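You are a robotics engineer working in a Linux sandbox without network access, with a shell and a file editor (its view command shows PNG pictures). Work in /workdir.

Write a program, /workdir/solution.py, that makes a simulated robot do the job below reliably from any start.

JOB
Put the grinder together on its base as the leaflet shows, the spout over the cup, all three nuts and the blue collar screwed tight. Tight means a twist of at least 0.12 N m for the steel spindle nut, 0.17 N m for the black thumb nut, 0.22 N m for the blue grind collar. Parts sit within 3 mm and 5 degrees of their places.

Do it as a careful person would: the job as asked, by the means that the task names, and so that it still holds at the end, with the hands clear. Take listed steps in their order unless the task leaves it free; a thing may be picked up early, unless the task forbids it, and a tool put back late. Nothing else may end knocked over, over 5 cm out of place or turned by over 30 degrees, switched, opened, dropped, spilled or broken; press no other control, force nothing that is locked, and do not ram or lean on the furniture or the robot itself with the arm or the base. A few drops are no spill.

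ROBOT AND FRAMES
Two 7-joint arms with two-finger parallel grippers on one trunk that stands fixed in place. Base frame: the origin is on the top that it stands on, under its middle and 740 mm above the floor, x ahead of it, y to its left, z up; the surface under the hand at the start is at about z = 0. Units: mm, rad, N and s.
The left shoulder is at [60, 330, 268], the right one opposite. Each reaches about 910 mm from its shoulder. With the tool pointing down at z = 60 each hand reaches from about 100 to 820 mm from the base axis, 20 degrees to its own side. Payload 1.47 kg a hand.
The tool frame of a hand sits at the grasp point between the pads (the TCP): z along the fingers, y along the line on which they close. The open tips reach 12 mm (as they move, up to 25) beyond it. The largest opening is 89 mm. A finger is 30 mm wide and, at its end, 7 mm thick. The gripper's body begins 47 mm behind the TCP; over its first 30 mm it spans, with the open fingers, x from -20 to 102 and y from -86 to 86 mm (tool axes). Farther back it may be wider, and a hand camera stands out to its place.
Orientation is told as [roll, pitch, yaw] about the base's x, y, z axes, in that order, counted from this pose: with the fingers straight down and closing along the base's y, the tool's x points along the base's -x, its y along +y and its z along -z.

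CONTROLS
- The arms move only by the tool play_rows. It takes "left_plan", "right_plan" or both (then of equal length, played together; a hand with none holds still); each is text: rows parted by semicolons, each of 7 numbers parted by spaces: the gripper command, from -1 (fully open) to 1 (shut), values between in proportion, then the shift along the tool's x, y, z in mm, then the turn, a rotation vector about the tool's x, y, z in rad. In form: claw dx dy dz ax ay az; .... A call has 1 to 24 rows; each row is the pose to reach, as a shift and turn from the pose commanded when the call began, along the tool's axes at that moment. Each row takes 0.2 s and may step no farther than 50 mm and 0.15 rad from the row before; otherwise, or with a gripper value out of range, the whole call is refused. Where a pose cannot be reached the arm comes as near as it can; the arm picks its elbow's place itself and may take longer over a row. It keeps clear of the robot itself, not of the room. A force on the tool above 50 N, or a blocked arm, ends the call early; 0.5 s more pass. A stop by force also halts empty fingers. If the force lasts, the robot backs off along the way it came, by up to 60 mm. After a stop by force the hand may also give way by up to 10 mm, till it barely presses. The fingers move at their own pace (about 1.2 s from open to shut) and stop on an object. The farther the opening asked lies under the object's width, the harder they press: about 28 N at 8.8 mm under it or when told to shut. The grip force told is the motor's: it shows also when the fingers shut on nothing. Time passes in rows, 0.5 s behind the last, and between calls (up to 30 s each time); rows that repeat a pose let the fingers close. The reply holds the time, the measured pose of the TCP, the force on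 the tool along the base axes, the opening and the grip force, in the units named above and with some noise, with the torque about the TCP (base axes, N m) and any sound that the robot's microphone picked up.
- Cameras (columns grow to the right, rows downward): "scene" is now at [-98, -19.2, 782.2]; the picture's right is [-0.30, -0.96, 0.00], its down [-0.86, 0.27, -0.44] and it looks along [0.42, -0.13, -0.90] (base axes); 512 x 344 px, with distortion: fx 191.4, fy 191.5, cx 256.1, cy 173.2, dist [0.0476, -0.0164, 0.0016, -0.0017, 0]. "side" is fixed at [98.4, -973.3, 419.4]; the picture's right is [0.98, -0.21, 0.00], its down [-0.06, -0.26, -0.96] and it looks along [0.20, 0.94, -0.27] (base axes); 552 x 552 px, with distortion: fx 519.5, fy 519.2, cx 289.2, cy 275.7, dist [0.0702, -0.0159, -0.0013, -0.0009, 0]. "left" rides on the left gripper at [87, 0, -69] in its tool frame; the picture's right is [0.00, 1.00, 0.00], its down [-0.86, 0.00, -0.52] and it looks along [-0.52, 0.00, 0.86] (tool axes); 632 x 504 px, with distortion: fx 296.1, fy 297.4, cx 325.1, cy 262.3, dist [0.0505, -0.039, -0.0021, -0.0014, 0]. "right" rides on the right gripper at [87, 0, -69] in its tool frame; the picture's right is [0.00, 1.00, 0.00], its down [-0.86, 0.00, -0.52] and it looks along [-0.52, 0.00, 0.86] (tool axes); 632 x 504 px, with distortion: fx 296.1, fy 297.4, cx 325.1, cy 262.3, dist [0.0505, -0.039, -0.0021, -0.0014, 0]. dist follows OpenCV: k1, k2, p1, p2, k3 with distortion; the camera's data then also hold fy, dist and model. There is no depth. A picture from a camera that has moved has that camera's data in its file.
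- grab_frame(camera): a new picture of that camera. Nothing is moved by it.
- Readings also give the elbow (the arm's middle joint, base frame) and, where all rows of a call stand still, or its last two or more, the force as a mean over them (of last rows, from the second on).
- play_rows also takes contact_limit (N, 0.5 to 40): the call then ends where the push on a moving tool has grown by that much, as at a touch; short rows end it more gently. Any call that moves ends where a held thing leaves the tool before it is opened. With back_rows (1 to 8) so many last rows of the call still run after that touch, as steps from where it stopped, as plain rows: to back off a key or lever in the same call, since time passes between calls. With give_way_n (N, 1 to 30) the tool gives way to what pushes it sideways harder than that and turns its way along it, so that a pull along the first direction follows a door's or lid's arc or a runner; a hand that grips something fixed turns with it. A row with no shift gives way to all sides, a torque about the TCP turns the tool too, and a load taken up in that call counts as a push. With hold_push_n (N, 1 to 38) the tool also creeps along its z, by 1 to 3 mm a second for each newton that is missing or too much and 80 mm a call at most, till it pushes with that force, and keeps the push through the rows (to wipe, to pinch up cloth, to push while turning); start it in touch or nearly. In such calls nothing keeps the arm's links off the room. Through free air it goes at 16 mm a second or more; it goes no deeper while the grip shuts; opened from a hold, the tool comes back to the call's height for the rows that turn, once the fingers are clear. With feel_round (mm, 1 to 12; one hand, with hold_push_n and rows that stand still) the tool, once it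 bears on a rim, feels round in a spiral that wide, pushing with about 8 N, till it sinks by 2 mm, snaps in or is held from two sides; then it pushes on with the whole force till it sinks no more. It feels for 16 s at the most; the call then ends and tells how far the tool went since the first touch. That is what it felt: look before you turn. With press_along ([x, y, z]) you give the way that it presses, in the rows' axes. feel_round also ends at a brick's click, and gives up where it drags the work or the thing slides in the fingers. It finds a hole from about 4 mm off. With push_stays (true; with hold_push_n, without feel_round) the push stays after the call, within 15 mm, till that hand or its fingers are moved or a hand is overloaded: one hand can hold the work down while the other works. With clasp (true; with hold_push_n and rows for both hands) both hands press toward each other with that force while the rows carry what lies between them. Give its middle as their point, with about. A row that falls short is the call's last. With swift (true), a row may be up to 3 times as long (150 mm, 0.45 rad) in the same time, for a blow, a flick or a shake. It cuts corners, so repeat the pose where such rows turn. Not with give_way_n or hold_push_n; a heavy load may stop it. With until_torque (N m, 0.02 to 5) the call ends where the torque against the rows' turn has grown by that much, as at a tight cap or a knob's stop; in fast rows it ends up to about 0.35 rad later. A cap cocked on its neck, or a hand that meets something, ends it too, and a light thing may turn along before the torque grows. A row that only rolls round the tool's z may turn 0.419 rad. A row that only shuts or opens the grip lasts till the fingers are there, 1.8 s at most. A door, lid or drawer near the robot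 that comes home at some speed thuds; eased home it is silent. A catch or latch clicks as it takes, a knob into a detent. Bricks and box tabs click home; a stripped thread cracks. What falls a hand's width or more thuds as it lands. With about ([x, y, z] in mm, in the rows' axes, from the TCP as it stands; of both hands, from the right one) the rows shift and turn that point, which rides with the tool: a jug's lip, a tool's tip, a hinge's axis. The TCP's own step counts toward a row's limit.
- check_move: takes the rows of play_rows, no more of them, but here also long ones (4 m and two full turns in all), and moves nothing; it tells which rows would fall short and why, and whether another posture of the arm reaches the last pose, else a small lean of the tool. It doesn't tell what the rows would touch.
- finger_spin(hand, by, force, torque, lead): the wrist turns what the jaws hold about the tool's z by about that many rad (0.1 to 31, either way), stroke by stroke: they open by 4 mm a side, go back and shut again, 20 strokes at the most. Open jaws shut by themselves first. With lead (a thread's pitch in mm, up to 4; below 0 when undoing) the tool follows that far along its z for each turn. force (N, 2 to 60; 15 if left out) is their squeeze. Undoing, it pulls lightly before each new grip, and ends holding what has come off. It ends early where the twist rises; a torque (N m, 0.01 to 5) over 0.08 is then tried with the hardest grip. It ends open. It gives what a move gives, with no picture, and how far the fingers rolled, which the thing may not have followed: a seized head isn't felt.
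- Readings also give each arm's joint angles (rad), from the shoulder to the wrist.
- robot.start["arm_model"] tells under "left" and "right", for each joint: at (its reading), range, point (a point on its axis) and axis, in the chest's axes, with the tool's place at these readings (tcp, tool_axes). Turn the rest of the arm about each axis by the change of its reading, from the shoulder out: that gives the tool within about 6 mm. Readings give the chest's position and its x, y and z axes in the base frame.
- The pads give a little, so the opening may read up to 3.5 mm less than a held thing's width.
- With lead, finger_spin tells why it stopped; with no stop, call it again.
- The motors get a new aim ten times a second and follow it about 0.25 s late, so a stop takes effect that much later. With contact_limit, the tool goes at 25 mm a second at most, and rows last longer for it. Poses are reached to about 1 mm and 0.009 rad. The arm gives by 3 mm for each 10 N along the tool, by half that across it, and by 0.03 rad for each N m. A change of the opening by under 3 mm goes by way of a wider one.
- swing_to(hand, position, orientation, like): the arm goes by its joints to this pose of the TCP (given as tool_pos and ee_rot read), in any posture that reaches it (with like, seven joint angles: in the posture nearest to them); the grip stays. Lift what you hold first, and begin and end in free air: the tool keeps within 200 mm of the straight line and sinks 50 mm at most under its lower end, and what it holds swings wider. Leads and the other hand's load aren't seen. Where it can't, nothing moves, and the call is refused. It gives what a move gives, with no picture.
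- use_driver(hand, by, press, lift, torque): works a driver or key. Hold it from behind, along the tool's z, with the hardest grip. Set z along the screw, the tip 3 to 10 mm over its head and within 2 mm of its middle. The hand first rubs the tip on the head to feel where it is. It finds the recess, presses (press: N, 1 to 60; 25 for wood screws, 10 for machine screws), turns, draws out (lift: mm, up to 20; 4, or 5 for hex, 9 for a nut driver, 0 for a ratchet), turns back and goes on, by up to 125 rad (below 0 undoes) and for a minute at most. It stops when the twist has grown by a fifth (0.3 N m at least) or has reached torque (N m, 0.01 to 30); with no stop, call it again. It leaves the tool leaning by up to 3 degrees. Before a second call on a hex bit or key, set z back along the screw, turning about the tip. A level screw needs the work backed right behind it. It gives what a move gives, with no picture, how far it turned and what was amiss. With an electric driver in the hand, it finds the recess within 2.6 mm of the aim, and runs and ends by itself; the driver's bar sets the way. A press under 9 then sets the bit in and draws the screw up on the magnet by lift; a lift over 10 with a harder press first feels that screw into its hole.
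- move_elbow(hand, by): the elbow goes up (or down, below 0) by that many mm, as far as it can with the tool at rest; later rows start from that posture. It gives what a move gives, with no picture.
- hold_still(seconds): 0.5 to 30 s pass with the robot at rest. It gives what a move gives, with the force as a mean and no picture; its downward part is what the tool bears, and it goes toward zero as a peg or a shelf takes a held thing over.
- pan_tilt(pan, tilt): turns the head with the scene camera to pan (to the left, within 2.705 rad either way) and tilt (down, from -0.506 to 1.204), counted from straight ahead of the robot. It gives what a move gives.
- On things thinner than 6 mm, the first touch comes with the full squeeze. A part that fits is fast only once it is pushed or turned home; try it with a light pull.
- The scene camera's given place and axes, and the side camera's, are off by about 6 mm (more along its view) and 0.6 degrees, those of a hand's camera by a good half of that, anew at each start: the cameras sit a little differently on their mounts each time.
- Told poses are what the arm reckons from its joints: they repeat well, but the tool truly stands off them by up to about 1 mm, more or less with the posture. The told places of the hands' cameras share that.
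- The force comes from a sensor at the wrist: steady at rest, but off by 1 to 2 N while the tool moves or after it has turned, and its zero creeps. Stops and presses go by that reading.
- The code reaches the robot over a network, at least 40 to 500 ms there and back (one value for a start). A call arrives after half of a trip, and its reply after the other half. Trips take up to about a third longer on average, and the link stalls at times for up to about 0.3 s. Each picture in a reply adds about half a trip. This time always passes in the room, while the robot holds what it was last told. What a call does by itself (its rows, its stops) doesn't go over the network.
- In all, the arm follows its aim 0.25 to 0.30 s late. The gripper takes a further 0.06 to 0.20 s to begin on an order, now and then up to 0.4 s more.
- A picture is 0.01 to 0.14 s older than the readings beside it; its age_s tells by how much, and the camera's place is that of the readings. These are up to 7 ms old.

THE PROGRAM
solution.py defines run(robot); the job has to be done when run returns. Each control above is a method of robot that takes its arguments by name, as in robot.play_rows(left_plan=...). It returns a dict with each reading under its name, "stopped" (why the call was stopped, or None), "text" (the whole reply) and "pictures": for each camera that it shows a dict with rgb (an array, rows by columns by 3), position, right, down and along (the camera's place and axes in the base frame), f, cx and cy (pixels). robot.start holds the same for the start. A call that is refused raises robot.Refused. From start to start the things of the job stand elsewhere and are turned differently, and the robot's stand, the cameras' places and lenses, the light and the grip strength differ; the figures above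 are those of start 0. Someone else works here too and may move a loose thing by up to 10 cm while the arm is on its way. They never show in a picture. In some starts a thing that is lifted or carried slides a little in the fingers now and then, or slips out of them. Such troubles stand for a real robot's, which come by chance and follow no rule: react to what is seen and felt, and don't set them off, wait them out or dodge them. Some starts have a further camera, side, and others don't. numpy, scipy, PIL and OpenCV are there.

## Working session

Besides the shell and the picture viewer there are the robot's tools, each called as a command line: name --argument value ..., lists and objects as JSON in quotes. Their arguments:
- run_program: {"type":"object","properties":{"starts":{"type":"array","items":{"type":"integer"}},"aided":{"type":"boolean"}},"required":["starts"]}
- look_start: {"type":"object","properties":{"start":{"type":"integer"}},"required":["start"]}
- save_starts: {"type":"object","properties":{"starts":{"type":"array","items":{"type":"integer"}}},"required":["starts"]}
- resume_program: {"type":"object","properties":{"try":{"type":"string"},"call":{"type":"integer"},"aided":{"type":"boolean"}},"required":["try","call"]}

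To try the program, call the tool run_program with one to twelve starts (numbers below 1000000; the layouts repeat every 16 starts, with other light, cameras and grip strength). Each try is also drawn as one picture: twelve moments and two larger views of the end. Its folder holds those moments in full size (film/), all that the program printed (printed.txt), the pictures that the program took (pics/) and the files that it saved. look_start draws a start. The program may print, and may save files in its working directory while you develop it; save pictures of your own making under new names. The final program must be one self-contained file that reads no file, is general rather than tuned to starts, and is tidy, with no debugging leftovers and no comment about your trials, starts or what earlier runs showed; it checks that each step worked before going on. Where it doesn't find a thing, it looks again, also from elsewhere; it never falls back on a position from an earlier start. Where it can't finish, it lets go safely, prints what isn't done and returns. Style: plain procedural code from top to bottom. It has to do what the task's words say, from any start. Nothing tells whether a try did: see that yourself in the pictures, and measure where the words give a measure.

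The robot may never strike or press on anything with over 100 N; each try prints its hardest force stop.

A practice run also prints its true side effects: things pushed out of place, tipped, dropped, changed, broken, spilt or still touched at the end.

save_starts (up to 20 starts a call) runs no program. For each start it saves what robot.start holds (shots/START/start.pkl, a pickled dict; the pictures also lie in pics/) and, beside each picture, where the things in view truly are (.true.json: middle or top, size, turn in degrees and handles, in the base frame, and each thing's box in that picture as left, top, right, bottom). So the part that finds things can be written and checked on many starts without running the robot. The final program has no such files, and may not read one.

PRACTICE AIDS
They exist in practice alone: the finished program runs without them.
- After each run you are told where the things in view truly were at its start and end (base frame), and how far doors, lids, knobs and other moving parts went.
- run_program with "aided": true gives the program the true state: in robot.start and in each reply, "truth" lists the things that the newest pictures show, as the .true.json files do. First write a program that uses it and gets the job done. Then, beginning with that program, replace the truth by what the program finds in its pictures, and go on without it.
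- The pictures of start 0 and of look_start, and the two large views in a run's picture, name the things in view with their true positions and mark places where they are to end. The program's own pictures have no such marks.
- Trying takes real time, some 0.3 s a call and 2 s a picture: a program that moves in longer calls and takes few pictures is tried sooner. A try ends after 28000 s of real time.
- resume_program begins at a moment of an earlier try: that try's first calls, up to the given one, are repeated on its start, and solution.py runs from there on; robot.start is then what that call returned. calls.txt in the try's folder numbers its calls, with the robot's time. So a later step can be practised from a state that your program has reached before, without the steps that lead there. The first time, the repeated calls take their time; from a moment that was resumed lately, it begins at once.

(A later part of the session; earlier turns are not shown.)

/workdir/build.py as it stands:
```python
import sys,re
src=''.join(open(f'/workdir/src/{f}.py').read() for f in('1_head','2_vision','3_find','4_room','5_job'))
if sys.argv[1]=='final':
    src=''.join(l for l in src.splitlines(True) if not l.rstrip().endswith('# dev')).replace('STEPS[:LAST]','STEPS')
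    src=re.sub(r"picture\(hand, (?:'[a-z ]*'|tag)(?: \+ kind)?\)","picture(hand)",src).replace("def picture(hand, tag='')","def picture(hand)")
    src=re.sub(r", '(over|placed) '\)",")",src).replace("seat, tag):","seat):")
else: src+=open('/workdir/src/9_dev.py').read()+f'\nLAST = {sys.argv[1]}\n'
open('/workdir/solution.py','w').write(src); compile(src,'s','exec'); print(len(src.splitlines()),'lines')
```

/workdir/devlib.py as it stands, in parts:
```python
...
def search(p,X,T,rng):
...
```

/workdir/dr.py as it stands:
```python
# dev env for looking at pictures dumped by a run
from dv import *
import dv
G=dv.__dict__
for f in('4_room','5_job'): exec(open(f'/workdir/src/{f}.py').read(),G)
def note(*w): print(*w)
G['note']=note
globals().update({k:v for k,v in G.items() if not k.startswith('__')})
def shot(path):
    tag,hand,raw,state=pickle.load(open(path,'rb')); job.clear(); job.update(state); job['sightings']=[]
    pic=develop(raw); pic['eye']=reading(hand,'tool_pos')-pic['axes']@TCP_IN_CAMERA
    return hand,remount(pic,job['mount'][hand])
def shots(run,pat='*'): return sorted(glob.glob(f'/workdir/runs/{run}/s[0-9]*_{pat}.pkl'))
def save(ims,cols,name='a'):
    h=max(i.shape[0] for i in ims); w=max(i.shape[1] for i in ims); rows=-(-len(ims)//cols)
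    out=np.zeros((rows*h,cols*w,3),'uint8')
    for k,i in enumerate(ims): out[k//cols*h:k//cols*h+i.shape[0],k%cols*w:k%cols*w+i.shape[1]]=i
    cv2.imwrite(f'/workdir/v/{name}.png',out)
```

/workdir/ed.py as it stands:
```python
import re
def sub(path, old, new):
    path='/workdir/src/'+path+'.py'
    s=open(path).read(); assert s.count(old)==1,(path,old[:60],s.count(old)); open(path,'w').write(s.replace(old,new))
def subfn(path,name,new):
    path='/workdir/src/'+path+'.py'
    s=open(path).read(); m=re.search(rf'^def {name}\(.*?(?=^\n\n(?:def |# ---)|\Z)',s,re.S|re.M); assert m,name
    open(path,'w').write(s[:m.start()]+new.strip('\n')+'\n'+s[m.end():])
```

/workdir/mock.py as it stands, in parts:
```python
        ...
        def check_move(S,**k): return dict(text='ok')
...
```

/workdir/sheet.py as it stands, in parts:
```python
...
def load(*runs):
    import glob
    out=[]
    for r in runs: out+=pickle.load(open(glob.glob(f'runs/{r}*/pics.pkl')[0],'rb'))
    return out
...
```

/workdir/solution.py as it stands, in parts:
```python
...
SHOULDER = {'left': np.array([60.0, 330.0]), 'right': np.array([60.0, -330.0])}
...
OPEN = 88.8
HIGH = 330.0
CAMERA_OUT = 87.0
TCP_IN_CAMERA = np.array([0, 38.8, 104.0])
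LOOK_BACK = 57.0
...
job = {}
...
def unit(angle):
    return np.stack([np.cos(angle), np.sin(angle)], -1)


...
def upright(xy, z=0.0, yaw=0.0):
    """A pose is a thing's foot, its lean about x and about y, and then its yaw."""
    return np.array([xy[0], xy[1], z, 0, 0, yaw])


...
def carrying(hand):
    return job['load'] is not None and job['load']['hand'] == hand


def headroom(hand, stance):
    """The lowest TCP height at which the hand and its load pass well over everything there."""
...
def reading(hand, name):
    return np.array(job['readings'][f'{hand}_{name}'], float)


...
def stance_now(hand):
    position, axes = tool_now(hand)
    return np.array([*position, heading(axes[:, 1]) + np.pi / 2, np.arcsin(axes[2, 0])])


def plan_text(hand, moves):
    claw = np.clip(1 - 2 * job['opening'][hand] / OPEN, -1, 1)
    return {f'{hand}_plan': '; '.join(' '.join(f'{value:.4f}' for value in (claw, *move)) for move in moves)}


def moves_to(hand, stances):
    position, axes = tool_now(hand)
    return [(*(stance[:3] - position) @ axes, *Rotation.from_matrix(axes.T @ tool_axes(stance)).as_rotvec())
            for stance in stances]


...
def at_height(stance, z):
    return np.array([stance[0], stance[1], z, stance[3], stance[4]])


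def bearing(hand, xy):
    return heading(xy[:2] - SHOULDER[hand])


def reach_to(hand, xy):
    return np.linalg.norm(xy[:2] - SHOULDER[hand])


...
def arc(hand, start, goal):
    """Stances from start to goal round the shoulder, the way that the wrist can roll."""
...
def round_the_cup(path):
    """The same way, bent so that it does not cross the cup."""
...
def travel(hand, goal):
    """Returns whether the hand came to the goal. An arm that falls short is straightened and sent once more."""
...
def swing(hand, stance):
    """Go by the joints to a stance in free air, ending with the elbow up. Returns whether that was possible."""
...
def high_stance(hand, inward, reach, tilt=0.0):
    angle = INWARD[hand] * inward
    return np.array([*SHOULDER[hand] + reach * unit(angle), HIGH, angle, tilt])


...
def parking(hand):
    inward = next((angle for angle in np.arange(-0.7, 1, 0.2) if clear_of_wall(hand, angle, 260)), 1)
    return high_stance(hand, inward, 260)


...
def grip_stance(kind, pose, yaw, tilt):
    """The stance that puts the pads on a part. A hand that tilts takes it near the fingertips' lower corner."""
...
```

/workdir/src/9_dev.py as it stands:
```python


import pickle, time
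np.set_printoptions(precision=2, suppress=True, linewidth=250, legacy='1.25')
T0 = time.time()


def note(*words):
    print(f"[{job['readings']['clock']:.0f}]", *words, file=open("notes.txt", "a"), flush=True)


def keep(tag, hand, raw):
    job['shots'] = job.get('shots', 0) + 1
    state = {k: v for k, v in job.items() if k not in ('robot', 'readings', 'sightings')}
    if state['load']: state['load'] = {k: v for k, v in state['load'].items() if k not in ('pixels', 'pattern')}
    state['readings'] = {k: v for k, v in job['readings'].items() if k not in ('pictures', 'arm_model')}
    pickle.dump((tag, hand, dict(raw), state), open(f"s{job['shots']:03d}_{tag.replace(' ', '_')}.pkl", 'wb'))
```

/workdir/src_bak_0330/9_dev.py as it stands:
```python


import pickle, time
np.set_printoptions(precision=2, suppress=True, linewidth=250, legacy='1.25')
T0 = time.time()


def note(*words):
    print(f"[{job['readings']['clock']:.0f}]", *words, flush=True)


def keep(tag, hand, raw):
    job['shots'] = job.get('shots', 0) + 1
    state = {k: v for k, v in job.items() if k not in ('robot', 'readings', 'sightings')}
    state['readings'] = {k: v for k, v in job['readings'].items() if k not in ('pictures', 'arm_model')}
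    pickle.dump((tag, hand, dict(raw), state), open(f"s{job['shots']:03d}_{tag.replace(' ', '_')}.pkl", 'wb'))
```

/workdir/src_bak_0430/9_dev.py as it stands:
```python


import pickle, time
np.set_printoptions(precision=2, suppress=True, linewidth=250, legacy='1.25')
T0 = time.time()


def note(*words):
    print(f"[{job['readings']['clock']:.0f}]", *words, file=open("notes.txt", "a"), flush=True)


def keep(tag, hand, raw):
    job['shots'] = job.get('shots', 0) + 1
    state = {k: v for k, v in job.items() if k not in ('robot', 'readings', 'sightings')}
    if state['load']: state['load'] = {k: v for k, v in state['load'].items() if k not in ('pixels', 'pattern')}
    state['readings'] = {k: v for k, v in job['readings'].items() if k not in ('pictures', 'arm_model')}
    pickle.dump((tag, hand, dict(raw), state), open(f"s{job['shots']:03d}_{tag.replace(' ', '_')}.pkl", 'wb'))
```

```bash
cd /workdir; p(){ awk "/STEP $2/{f=1} f{print} /FAILED|DROP/{if(f) exit}" runs/019_start$1/notes.txt | sed 's/right hand would fall short://; s/the arm would meet the robot.s body/BODY/; s/no clear posture reaches the last pose from here/none/; s/another posture of the arm reaches the last pose/other/' | cut -c1-${3:-250}; }; echo == 6; p 6 worm 150 | tail -n +12 | uniq -w 20 | head -20; echo == 14; p 14 bush 170 | tail -n +14 | head -12; grep -h "grip " runs/019_*/notes.txt | awk '$(NF-2)!=0 {print $(NF-6), $(NF-4), $(NF-2)}' | sort -n | tr '\n' ';'; python3 - <<'E'
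import pickle,numpy as np
d=pickle.load(open('/workdir/shots/0/start.pkl','rb')); m=d['arm_model']['right']
print(m if not isinstance(m,dict) else {k:v for k,v in m.items()})
E
```

```text
== 6
[279]   shut 20.7 [-14.97   0.    27.01] shift [ 0.39 -0.31  0.33] 0.0 0.71
[279]   check [ 334.42 -277.69   30.32   -2.72    0.7 ]  row 1 (row 1: BODY; short by 70.0 mm and 0.0 rad; other)
[279]   check [ 304.53 -461.62   30.32   -3.4     0.7 ]  row 1 (row 1: BODY; short by 70.0 mm and 0.0 rad; other)
[279]   check [149.79 -64.    30.32  -1.66   0.7 ]  row 1, 8 (row 1: BODY; short by 70.0 mm and 0.0 rad; other)
[279]   check [ 331.6  -334.83   30.32   -2.04    0.7 ]  row 1 (row 1: BODY; short by 70.0 mm and 0.0 rad; other)
[279]   check [ 332.61 -395.53   30.32   -2.26    0.7 ]  row 1 (row 1: BODY; short by 70.0 mm and 0.0 rad; other)
[279]   check [ 364.64 -461.19   30.32   -3.31    0.7 ]  row 1, 7 (row 1: BODY; short by 70.0 mm and 0.0 rad; other)
[279]   check [ 303.54 -456.54   30.32   -2.5     0.7 ]  row 1 (row 1: BODY; short by 70.0 mm and 0.0 rad; other)
[279]   check [149.52  -3.97  30.32  -1.6    0.7 ]  row 1 (row 1: BODY; short by 70.0 mm and 0.0 rad; other)
[279]   check [ 424.79 -399.97   30.32   -3.09    0.7 ]  row 1, 6 (row 1: BODY; short by 70.0 mm and 0.0 rad; other)
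[279]   check [ 326.98 -334.52   30.32   -1.24    0.7 ]  row 1 (row 1: BODY; short by 70.0 mm and 0.0 rad; other)
[279]   check [ 424.69 -460.89   30.32   -3.25    0.7 ]  row 1, 6 (row 1: BODY; short by 70.0 mm and 0.0 rad; other)
[279]   check [175.24 -35.61  30.32  -0.82   0.7 ]  row 1 (row 1: BODY; short by 70.0 mm and 0.0 rad; other)
[279]   check [ 421.55 -334.92   30.32   -2.03    0.7 ]  row 1 (row 1: BODY; short by 70.0 mm and 0.0 rad; other)
[282]   travel miss right [ 334.42 -277.69   50.32   -2.72    0.7 ] [-172.72  -11.71   -8.32    6.38   -0.  ] [-0.29 -0.22  0.8   2.9   0.12  1.1   2.
[284]   straighten [-0.29 -0.22  0.8   2.9   0.12  1.1   2.97] [-0.13 -0.11  0.55  2.37 -0.02  1.56  3.03]
[288]   stop play_rows stopped in row 2 (right hand): the force on the tool changed by as much as was asked; the commanded pose now lies on the row's 
[289]   stop play_rows stopped in row 2 (right hand): the force on the tool changed by as much as was asked; the commanded pose now lies on the row's 
[289]   set down [ 334.42 -277.69   30.32   -2.72    0.7 ] [ 0.68  0.09 16.88  6.28 -0.  ] 21.3
[295]   straighten [-1.61 -0.96  1.82  2.26  0.64  1.48  2.36] [ 0.07 -0.59  0.11  2.79  0.08  0.95  2.84]
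== 14
[211]   check [  56.03 -416.76   25.7    -4.64    1.1 ]  row 13, 14, 15 (row 13: BODY; short by 10.0 mm and 0.262 rad; none; it does with the tool turned
[211]   check [  48.7  -411.01   28.28    0.76    0.9 ]  row 10, 11, 12, 13 (row 10: BODY; short by 6.0 mm and 0.105 rad; none)
[211]   check [  52.06 -419.47   22.14    1.36    1.3 ]  row 15, 16 (row 15: BODY; short by 5.0 mm and 0.122 rad; none; it does with the tool turned by [
[211]   check [  56.26 -419.74   22.14   -4.64    1.3 ]  row 14, 15, 16 (row 14: BODY; short by 6.0 mm and 0.14 rad; none; it does with the tool turned b
[211]   check [  50.35 -407.88   29.78    0.56    0.7 ]  row 7, 8, 9, 10, 11, 12 (row 7: BODY; short by 34.0 mm and 0.244 rad; none)
[211]   check [  60.69 -411.79   28.28   -4.04    0.9 ]  row 8, 9, 10, 11, 12, 13 (row 8: BODY; short by 15.0 mm and 0.122 rad; none)
[211]   check [  46.5  -413.12   25.7     0.76    1.1 ]  row 11, 12, 13 (row 11: BODY; short by 11.0 mm and 0.209 rad; none)
[211]   check [  59.46 -408.47   29.78   -3.84    0.7 ]  row 7, 8, 9, 10, 11, 12 (row 7: BODY; short by 33.0 mm and 0.244 rad; none)
[211]   check [  62.59 -414.17   25.7    -4.04    1.1 ]  row 11, 12, 13 (row 11: BODY; short by 11.0 mm and 0.209 rad; none)
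[218]   close [(0.62, 'bush', [-0.5, 0.2], 0, 0)]
[218]   check [  54.74 -408.05   30.1    -1.64   -0.6 ]  row 5, 6 (row 5: BODY; short by 13.0 mm and 0.052 rad; none)
[218]   check [  57.62 -407.06   30.1    -0.84   -0.6 ]  row 7, 8, 9 (row 7: BODY; short by 6.0 mm and 0.035 rad; none)
104 -3.0 0.7;105 -0.2 -0.45;105 -0.2 -0.6;115 0.8 -0.45;119 0.0 -0.45;123 0.0 -0.45;124 -0.6 -0.45;125 0.2 -0.45;130 0.2 -0.45;135 0.2 -0.3;135 0.2 -0.3;137 0.4 -0.3;141 0.0 -0.3;147 -0.2 -0.3;150 -0.6 -0.3;151 0.2 -0.3;155 0.8 -0.3;156 0.2 -0.3;159 -2.2 0.3;159 0.0 -0.3;161 -0.2 -0.3;161 0.6 -0.3;166 -0.2 -0.3;166 -0.4 -0.3;169 0.4 -0.3;171 -2.0 0.3;180 0.4 -0.15;185 0.0 -0.15;187 -0.6 -0.15;191 0.0 -0.15;192 0.0 -0.15;193 0.4 -0.15;197 -0.6 -0.15;199 0.6 -0.15;204 -0.6 -0.15;204 0.6 -0.15;206 -0.2 -0.15;206 0.2 -0.15;206 0.6 -0.15;210 -0.2 -0.15;380 -0.4 -0.15;380 0.4 0.3;452 1.4 0.7;453 0.8 -0.6;453 1.6 0.5;454 0.8 -0.45;455 -0.2 0.3;455 0.6 -0.3;456 0.4 -0.15;493 -0.2 0.3;493 0.0 -0.15;494 0.4 -0.3;{'at': [0.47997, 0.037, 0.13282, 1.64864, -0.00489, 1.45752, -2.52759], 'range': [[-3.05433, 3.05433], [-2.02458, 2.05949], [-3.05433, 3.05433], [-0.05236, 3.15905], [-3.05433, 3.05433], [-1.65806, 3.10669], [-3.05433, 3.05433]], 'point': [[60.0, -330.0, 0.0], [60.0, -330.0, 0.0], [69.6, -325.0, 292.8], [112.5, -294.8, 290.9], [398.2, -94.2, 328.8], [398.2, -94.2, 328.8], [460.3, -50.5, 231.7]], 'axis': [[0.0, 0.0, 1.0], [-0.4617, 0.887, 0.0], [0.0328, 0.0171, 0.9993], [-0.5751, 0.8181, 0.0049], [0.8124, 0.5718, -0.1143], [-0.5756, 0.8178, 0.0], [-0.0011, -0.0008, -1.0]], 'slides': [False, False, False, False, False, False, False], 'tcp': [460.1, -50.6, 81.9], 'tool_axes': [[-1.0, 0.0007, 0.0011], [0.0007, 1.0, -0.0008], [-0.0011, -0.0008, -1.0]]}
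```

```bash
cd /workdir; cat > e4.py <<'E'
from ed import *
subfn('4_room','route','''
def out_to(hand, stance, reach):
    """The stance, moved away from the shoulder if it is nearer than this."""
    return np.r_[SHOULDER[hand] + max(reach_to(hand, stance), reach) * unit(bearing(hand, stance)), stance[2:]]


def route(hand, goal):
    """Stances from here to the goal that pass over everything. A load is carried no higher than it needs.

    There is no room for the hand right under the shoulder, so it goes in and out of there on a slant.
    """
    now = stance_now(hand)
    path = arc(hand, out_to(hand, now, NEAREST), out_to(hand, goal, NEAREST))
    if carrying(hand):
        path = round_the_cup(path)
        path[1:-1, 2] = 0
    needed = np.maximum(maximum_filter([headroom(hand, stance) for stance in path], 3), path[:, 2])
    path[:, 2] = np.minimum(np.maximum.accumulate(needed), np.maximum.accumulate(needed[::-1])[::-1])
    if reach_to(hand, now) < NEAREST:
        path = np.r_[[at_height(now, now[2] + 12)], path]
    if path[0, 2] < now[2] + 3:
        path = path[1:]
    return [*path, goal] if np.linalg.norm((path[-1] - goal)[:3]) > 1 else [*path[:-1], goal]
''')
sub('1_head',"HIGH = 330.0\n","HIGH = 330.0\nNEAREST = 160.0\n")
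E
python3 e4.py; python3 build.py 15; cat >> solution.py <<'E'

def run(robot):
    job.update(robot=robot, readings=robot.start, base=upright((350, -200)), load=None, fitted=[], sightings=[], misses=[], fallen=set(),
               loose=[], opening=dict.fromkeys(SHOULDER, 36.), mount={hand: np.zeros(6) for hand in SHOULDER})
    swing('left', parking('left'))
    hand = 'right'
    for out in (-1.64, 0.3):
        swing(hand, high_stance(hand, out, 260))
        look = np.array([*SHOULDER[hand] + 235 * unit(out), 250, out, 0]); travel(hand, look); swing(hand, look)
        print('out', out, reading(hand, 'joint angles'))
        for tilt, rolls in ((-0.45, (0, .8, -.8)), (-0.6, (0, .8, -.8)), (-0.75, (0,)), (0.7, (3, -3)), (0.9, (3, -3, 2.4, -2.4)), (1.1, (3, -3, 2.4, -2.4)), (1.3, (3, -3, 2.4, -2.4))):
            for roll in rolls:
                line = []
                for r in (70, 76, 85, 95, 104, 115):
                    grip = grip_stance('bush', upright(SHOULDER[hand] + r * unit(out)), out + roll, tilt)
                    st = route(hand, at_height(grip, grip[2] + 16)) + [grip]
                    st = st[:-3][::len(st) // 20 + 1] + st[-3:]
                    text = robot.check_move(**plan_text(hand, moves_to(hand, st)))['text']
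                    import re
                    m = re.search(r'row (\d+): (.*?); short by ([\d.]+) mm and ([\d.]+)', text)
                    line.append('ok' if 'fall short' not in text else f"{int(m[1]) - len(st)}:{'B' if 'body' in m[2] else m[2][:7]}{float(m[3]):.0f}/{float(m[4]):.2f}")
                print(tilt, roll, *[l.ljust(12) for l in line])
E
```

```text
1437 lines
```

run_program --starts '[14]'

```text
start 14: the program ran to its end; ended at 34 s after 259 calls; force stops 0; side effects: none; picture: runs/020_start14/film.png
truly, at the start (base frame, mm): copper grounds cup middle [188.0, 84.0, 29.0], turned 144.0 degrees; brass bush middle [55.0, -403.0, 4.0], turned 151.0 degrees; white sweeper wheel middle [435.0, -332.0, 5.0], turned 81.0 degrees; cone burr middle [465.0, -241.0, 9.0], turned 31.0 degrees; green feed worm middle [117.0, -244.0, 6.0], turned -91.0 degrees; burr housing middle [458.0, -2.0, 28.0], turned 91.0 degrees; grey ring burr middle [315.0, 2.0, 19.0], turned -44.0 degrees; red throat seal middle [326.0, 101.0, 8.0], turned -162.0 degrees; clear bean hopper middle [228.0, -588.0, 34.0], turned 16.0 degrees; yellow finger guard middle [453.0, 148.0, 13.0], turned -171.0 degrees; black hopper lid middle [451.0, -550.0, 13.0], turned 38.0 degrees; steel spindle nut middle [134.0, -159.0, 7.0], turned 79.0 degrees; black thumb nut middle [467.0, -141.0, 8.0], turned -74.0 degrees; black thumb nut middle [189.0, -98.0, 8.0], turned -23.0 degrees; blue grind collar middle [282.0, -391.0, 16.0], turned 151.0 degrees; grinder base middle [315.0, -200.0, 72.0], turned -90.0 degrees
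truly, at the end (base frame, mm): copper grounds cup middle [188.0, 84.0, 29.0], turned 144.0 degrees; brass bush middle [55.0, -403.0, 4.0], turned 151.0 degrees; white sweeper wheel middle [435.0, -332.0, 5.0], turned 81.0 degrees; cone burr middle [465.0, -241.0, 9.0], turned 31.0 degrees; green feed worm middle [117.0, -244.0, 6.0], turned -91.0 degrees; burr housing middle [458.0, -2.0, 28.0], turned 91.0 degrees; grey ring burr middle [315.0, 2.0, 19.0], turned -44.0 degrees; red throat seal middle [326.0, 101.0, 8.0], turned -162.0 degrees; clear bean hopper middle [228.0, -588.0, 34.0], turned 16.0 degrees; yellow finger guard middle [453.0, 148.0, 13.0], turned -171.0 degrees; black hopper lid middle [451.0, -550.0, 13.0], turned 38.0 degrees; steel spindle nut middle [134.0, -159.0, 7.0], turned 79.0 degrees; black thumb nut middle [467.0, -141.0, 8.0], turned -74.0 degrees; black thumb nut middle [189.0, -98.0, 8.0], turned -23.0 degrees; blue grind collar middle [282.0, -391.0, 16.0], turned 151.0 degrees; grinder base middle [315.0, -200.0, 72.0], turned -90.0 degrees
00   ok           ok           ok          
1.1 -3 -1:B23/0.00  -1:B15/0.00  0:B16/0.00   ok           ok           ok          
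1.1 2.4 -1:B32/0.00  -1:B25/0.00  -1:B13/0.00  ok           ok           ok          
1.1 -2.4 -1:B33/0.00  -1:B27/0.00  -1:B15/0.00  ok           ok           ok          
1.3 3 -1:B19/0.00  -1:B12/0.00  ok           ok           ok           ok          
1.3 -3 -1:B17/0.00  -1:B9/0.00   ok           ok           ok           ok          
1.3 2.4 -1:B30/0.00  -1:B23/0.00  -1:B10/0.00  ok           ok           ok          
1.3 -2.4 -1:B30/0.00  -1:B23/0.00  -1:B12/0.00  ok           ok           ok          
out 0.3 [ 0.29 -0.88  0.01  2.67  0.01  1.35 -0.01]
-0.45 0 -1:B45/0.00  -1:B39/0.00  -1:B28/0.00  -1:B16/0.00  ok           ok          
-0.45 0.8 -1:B60/0.00  -1:B53/0.00  -1:B43/0.00  -1:B33/0.00  -1:B21/0.00  -1:B5/0.00  
-0.45 -0.8 -1:B60/0.00  -1:B53/0.00  -1:B45/0.00  -1:B33/0.00  -1:B21/0.00  -1:B5/0.00  
-0.6 0 -1:B47/0.00  -1:B39/0.00  -1:B28/0.00  -1:B16/0.00  ok           ok          
-0.6 0.8 -1:B59/0.00  -1:B52/0.00  -1:B43/0.00  -1:B32/0.00  -1:B21/0.00  -1:B4/0.00  
-0.6 -0.8 -1:B59/0.00  -1:B53/0.00  -1:B44/0.00  -1:B32/0.00  -1:B21/0.00  -1:B4/0.00  
-0.75 0 -1:B50/0.00  -1:B43/0.00  -1:B32/0.00  -1:B16/0.00  ok           ok          
0.7 3 -1:B47/0.00  -1:B41/0.00  -1:B31/0.00  -1:B19/0.00  -1:B6/0.00   ok          
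0.7 -3 -1:B44/0.00  -1:B38/0.00  -1:B28/0.00  -1:B15/0.00  ok           ok          
0.9 3 -1:B46/0.00  -1:B40/0.00  -1:B29/0.00  -1:B16/0.00  -1:B4/0.00   ok          
0.9 -3 -1:B42/0.00  -1:B36/0.00  -1:B26/0.00  -1:B13/0.00  ok           ok          
0.9 2.4 -1:B57/0.00  -1:B52/0.00  -1:B43/0.00  -1:B30/0.00  -1:B19/0.00  ok          
0.9 -2.4 -1:B56/0.00  -1:B50/0.00  -1:B40/0.00  -1:B29/0.00  -1:B17/0.00  ok          
1.1 3 -1:B42/0.00  -1:B37/0.00  -1:B26/0.00  -1:B13/0.00  ok           ok          
1.1 -3 -1:B44/0.00  -1:B37/0.00  -1:B25/0.00  -1:B9/0.00   ok           ok          
1.1 2.4 -1:B55/0.00  -1:B50/0.00  -1:B39/0.00  -1:B28/0.00  -1:B15/0.00  ok          
1.1 -2.4 -1:B53/0.00  -1:B47/0.00  -1:B38/0.00  -1:B26/0.00  -1:B14/0.00  ok          
1.3 3 -1:B43/0.00  -1:B37/0.00  -1:B25/0.00  -1:B7/0.00   ok           ok          
1.3 -3 -1:B49/0.00  -1:B39/0.00  -1:B24/0.00  ok           ok           ok          
1.3 2.4 -1:B53/0.00  -1:B46/0.00  -1:B36/0.00  -1:B24/0.00  -1:B11/0.00  ok          
1.3 -2.4 -1:B50/0.00  -1:B43/0.00  -1:B33/0.00  -1:B21/0.00  -1:B7/0.00   ok
```

```bash
cd /workdir; head -18 runs/020_start14/printed.txt; python3 - <<'E'
from dr import *
p=shots('019_start14','close_bush')[0]; hand,pic=shot(p); im=pic['image'][...,::-1].copy()
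p2=shots('019_start3','low_seal')[0]; hand,pic2=shot(p2)
save([im,pic2['image'][...,::-1]],2)
E
```

```text
out -1.64 [-1.62 -0.88 -0.02  2.67 -0.02  1.35  0.01]
-0.45 0 -1:B27/0.00  -1:B20/0.00  -1:B9/0.00   ok           ok           ok          
-0.45 0.8 -1:joint 437/0.00 -1:B31/0.00  -1:joint 420/0.00 -1:joint 49/0.00 ok           ok          
-0.45 -0.8 -1:joint 437/0.00 -1:joint 429/0.00 -1:joint 421/0.00 -1:joint 49/0.00 ok           ok          
-0.6 0 -1:B27/0.00  -1:B19/0.00  -1:B7/0.00   ok           ok           ok          
-0.6 0.8 -1:B36/0.00  -1:B30/0.00  -1:B20/0.00  -1:B6/0.00   ok           ok          
-0.6 -0.8 -1:B35/0.00  -1:B29/0.00  -1:B18/0.00  -1:B6/0.00   ok           ok          
-0.75 0 -1:B26/0.00  -1:B19/0.00  -1:B6/0.00   ok           ok           ok          
0.7 3 -1:B30/0.00  -1:B23/0.00  -1:B10/0.00  ok           ok           ok          
0.7 -3 -1:B28/0.00  -1:B21/0.00  -1:B10/0.00  ok           ok           ok          
0.9 3 -1:B27/0.00  -1:B20/0.00  -1:B9/0.00   ok           ok           ok          
0.9 -3 -1:B26/0.00  -1:B19/0.00  -1:joint 112/0.00 -1:joint 133/0.00 -1:joint 150/0.00 -1:joint 156/0.00
0.9 2.4 -1:B34/0.00  -1:B27/0.00  -1:B15/0.00  ok           ok           ok          
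0.9 -2.4 -1:B35/0.00  -1:B28/0.00  -1:B18/0.00  -1:B4/0.00   ok           ok          
1.1 3 -1:B24/0.00  -1:B17/0.00  -1:B6/0.00   ok           ok           ok          
1.1 -3 -1:B23/0.00  -1:B15/0.00  0:B16/0.00   ok           ok           ok          
1.1 2.4 -1:B32/0.00  -1:B25/0.00  -1:B13/0.00  ok           ok           ok          
1.1 -2.4 -1:B33/0.00  -1:B27/0.00  -1:B15/0.00  ok           ok           ok          
```

```bash
cd /workdir; sed -i 's/opening=dict.fromkeys(SHOULDER, 36.)/opening=dict.fromkeys(SHOULDER, OPEN)/; s/for out in (-1.64, 0.3):/for out in (-1.64, 0.3, 1.5):/; s/(-0.45, (0, .8, -.8)), (-0.6, (0, .8, -.8)), (-0.75, (0,)), (0.7, (3, -3)), (0.9, (3, -3, 2.4, -2.4)), (1.1, (3, -3, 2.4, -2.4)), (1.3, (3, -3, 2.4, -2.4))/(-0.45, (0,)), (-0.6, (0,)), (0.7, (2.9,)), (0.9, (2.9,)), (1.1, (2.9, -2.9)), (1.3, (2.9, -2.9))/' solution.py
```

```text
(no output)
```

run_program --starts '[14]'

```text
start 14: the program ran to its end; ended at 30 s after 154 calls; force stops 0; side effects: none; picture: runs/021_start14/film.png
truly, at the start (base frame, mm): copper grounds cup middle [188.0, 84.0, 29.0], turned 144.0 degrees; brass bush middle [55.0, -403.0, 4.0], turned 151.0 degrees; white sweeper wheel middle [435.0, -332.0, 5.0], turned 81.0 degrees; cone burr middle [465.0, -241.0, 9.0], turned 31.0 degrees; green feed worm middle [117.0, -244.0, 6.0], turned -91.0 degrees; burr housing middle [458.0, -2.0, 28.0], turned 91.0 degrees; grey ring burr middle [315.0, 2.0, 19.0], turned -44.0 degrees; red throat seal middle [326.0, 101.0, 8.0], turned -162.0 degrees; clear bean hopper middle [228.0, -588.0, 34.0], turned 16.0 degrees; yellow finger guard middle [453.0, 148.0, 13.0], turned -171.0 degrees; black hopper lid middle [451.0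, -550.0, 13.0], turned 38.0 degrees; steel spindle nut middle [134.0, -159.0, 7.0], turned 79.0 degrees; black thumb nut middle [467.0, -141.0, 8.0], turned -74.0 degrees; black thumb nut middle [189.0, -98.0, 8.0], turned -23.0 degrees; blue grind collar middle [282.0, -391.0, 16.0], turned 151.0 degrees; grinder base middle [315.0, -200.0, 72.0], turned -90.0 degrees
truly, at the end (base frame, mm): copper grounds cup middle [188.0, 84.0, 29.0], turned 144.0 degrees; brass bush middle [55.0, -403.0, 4.0], turned 151.0 degrees; white sweeper wheel middle [435.0, -332.0, 5.0], turned 81.0 degrees; cone burr middle [465.0, -241.0, 9.0], turned 31.0 degrees; green feed worm middle [117.0, -244.0, 6.0], turned -91.0 degrees; burr housing middle [458.0, -2.0, 28.0], turned 91.0 degrees; grey ring burr middle [315.0, 2.0, 19.0], turned -44.0 degrees; red throat seal middle [326.0, 101.0, 8.0], turned -162.0 degrees; clear bean hopper middle [228.0, -588.0, 34.0], turned 16.0 degrees; yellow finger guard middle [453.0, 148.0, 13.0], turned -171.0 degrees; black hopper lid middle [451.0, -550.0, 13.0], turned 38.0 degrees; steel spindle nut middle [134.0, -159.0, 7.0], turned 79.0 degrees; black thumb nut middle [467.0, -141.0, 8.0], turned -74.0 degrees; black thumb nut middle [189.0, -98.0, 8.0], turned -23.0 degrees; blue grind collar middle [282.0, -391.0, 16.0], turned 151.0 degrees; grinder base middle [315.0, -200.0, 72.0], turned -90.0 degrees
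out -1.64 [-1.61 -0.88 -0.02  2.67 -0.01  1.35  0.02]
-0.45 0 -1:joint 419/0.00 -1:joint 49/0.00 ok           ok           ok           ok          
-0.6 0 -1:B14/0.00  -1:B6/0.00   ok           ok           ok           ok          
0.7 2.9 -1:B27/0.00  -1:B19/0.00  -1:B8/0.00   ok           ok           ok          
0.9 2.9 -1:B22/0.00  -1:B15/0.00  -1:B4/0.00   ok           ok           ok          
1.1 2.9 -1:B17/0.00  -1:B10/0.00  ok           ok           ok           ok          
1.1 -2.9 -1:B11/0.00  -1:B4/0.00   ok           ok           ok           ok          
1.3 2.9 -1:B11/0.00  -1:B4/0.00   ok           ok           ok           ok          
1.3 -2.9 -1:B5/0.00   ok           ok           ok           ok           ok          
out 0.3 [ 0.28 -0.88  0.01  2.67  0.01  1.35 -0.01]
-0.45 0 -1:joint 425/0.00 -1:B16/0.00  -1:joint 46/0.00 ok           ok           ok          
-0.6 0 -1:B22/0.00  -1:B15/0.00  0:B13/0.00   ok           ok           ok          
0.7 2.9 -1:B34/0.00  -1:B29/0.00  -1:B18/0.00  -1:B8/0.00   ok           ok          
0.9 2.9 -1:B30/0.00  -1:B24/0.00  -1:B12/0.00  ok           ok           ok          
1.1 2.9 -1:B25/0.00  -1:B18/0.00  -1:B7/0.00   ok           ok           ok          
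1.1 -2.9 -1:B18/0.00  -1:B11/0.00  ok           ok           ok           ok          
1.3 2.9 -1:B21/0.00  -1:B13/0.00  ok           ok           ok           ok          
1.3 -2.9 -1:B12/0.00  0:B13/0.00   ok           ok           ok           ok          
out 1.5 [ 1.46 -0.88  0.03  2.67  0.02  1.35 -0.03]
-0.45 0 -1:joint 419/0.00 -1:joint 413/0.00 ok           ok           ok           ok          
-0.6 0 -1:B14/0.00  -1:B6/0.00   ok           ok           ok           ok          
0.7 2.9 -1:B25/0.00  -1:B18/0.00  -1:B8/0.00   ok           ok           ok          
0.9 2.9 -1:B19/0.00  -1:B12/0.00  ok           ok           ok           ok          
1.1 2.9 -1:B14/0.00  -1:B6/0.00   ok           ok           ok           ok          
1.1 -2.9 -5:B5/0.12   -5:B5/0.12   -5:B5/0.12   -5:B4/0.12   -5:B5/0.12   -5:B5/0.12  
1.3 2.9 -1:B8/0.00   ok           ok           ok           ok           ok          
1.3 -2.9 -5:B5/0.19   -5:B5/0.19   -5:B5/0.21   -5:B5/0.21   -5:B5/0.21   -5:B5/0.21
```

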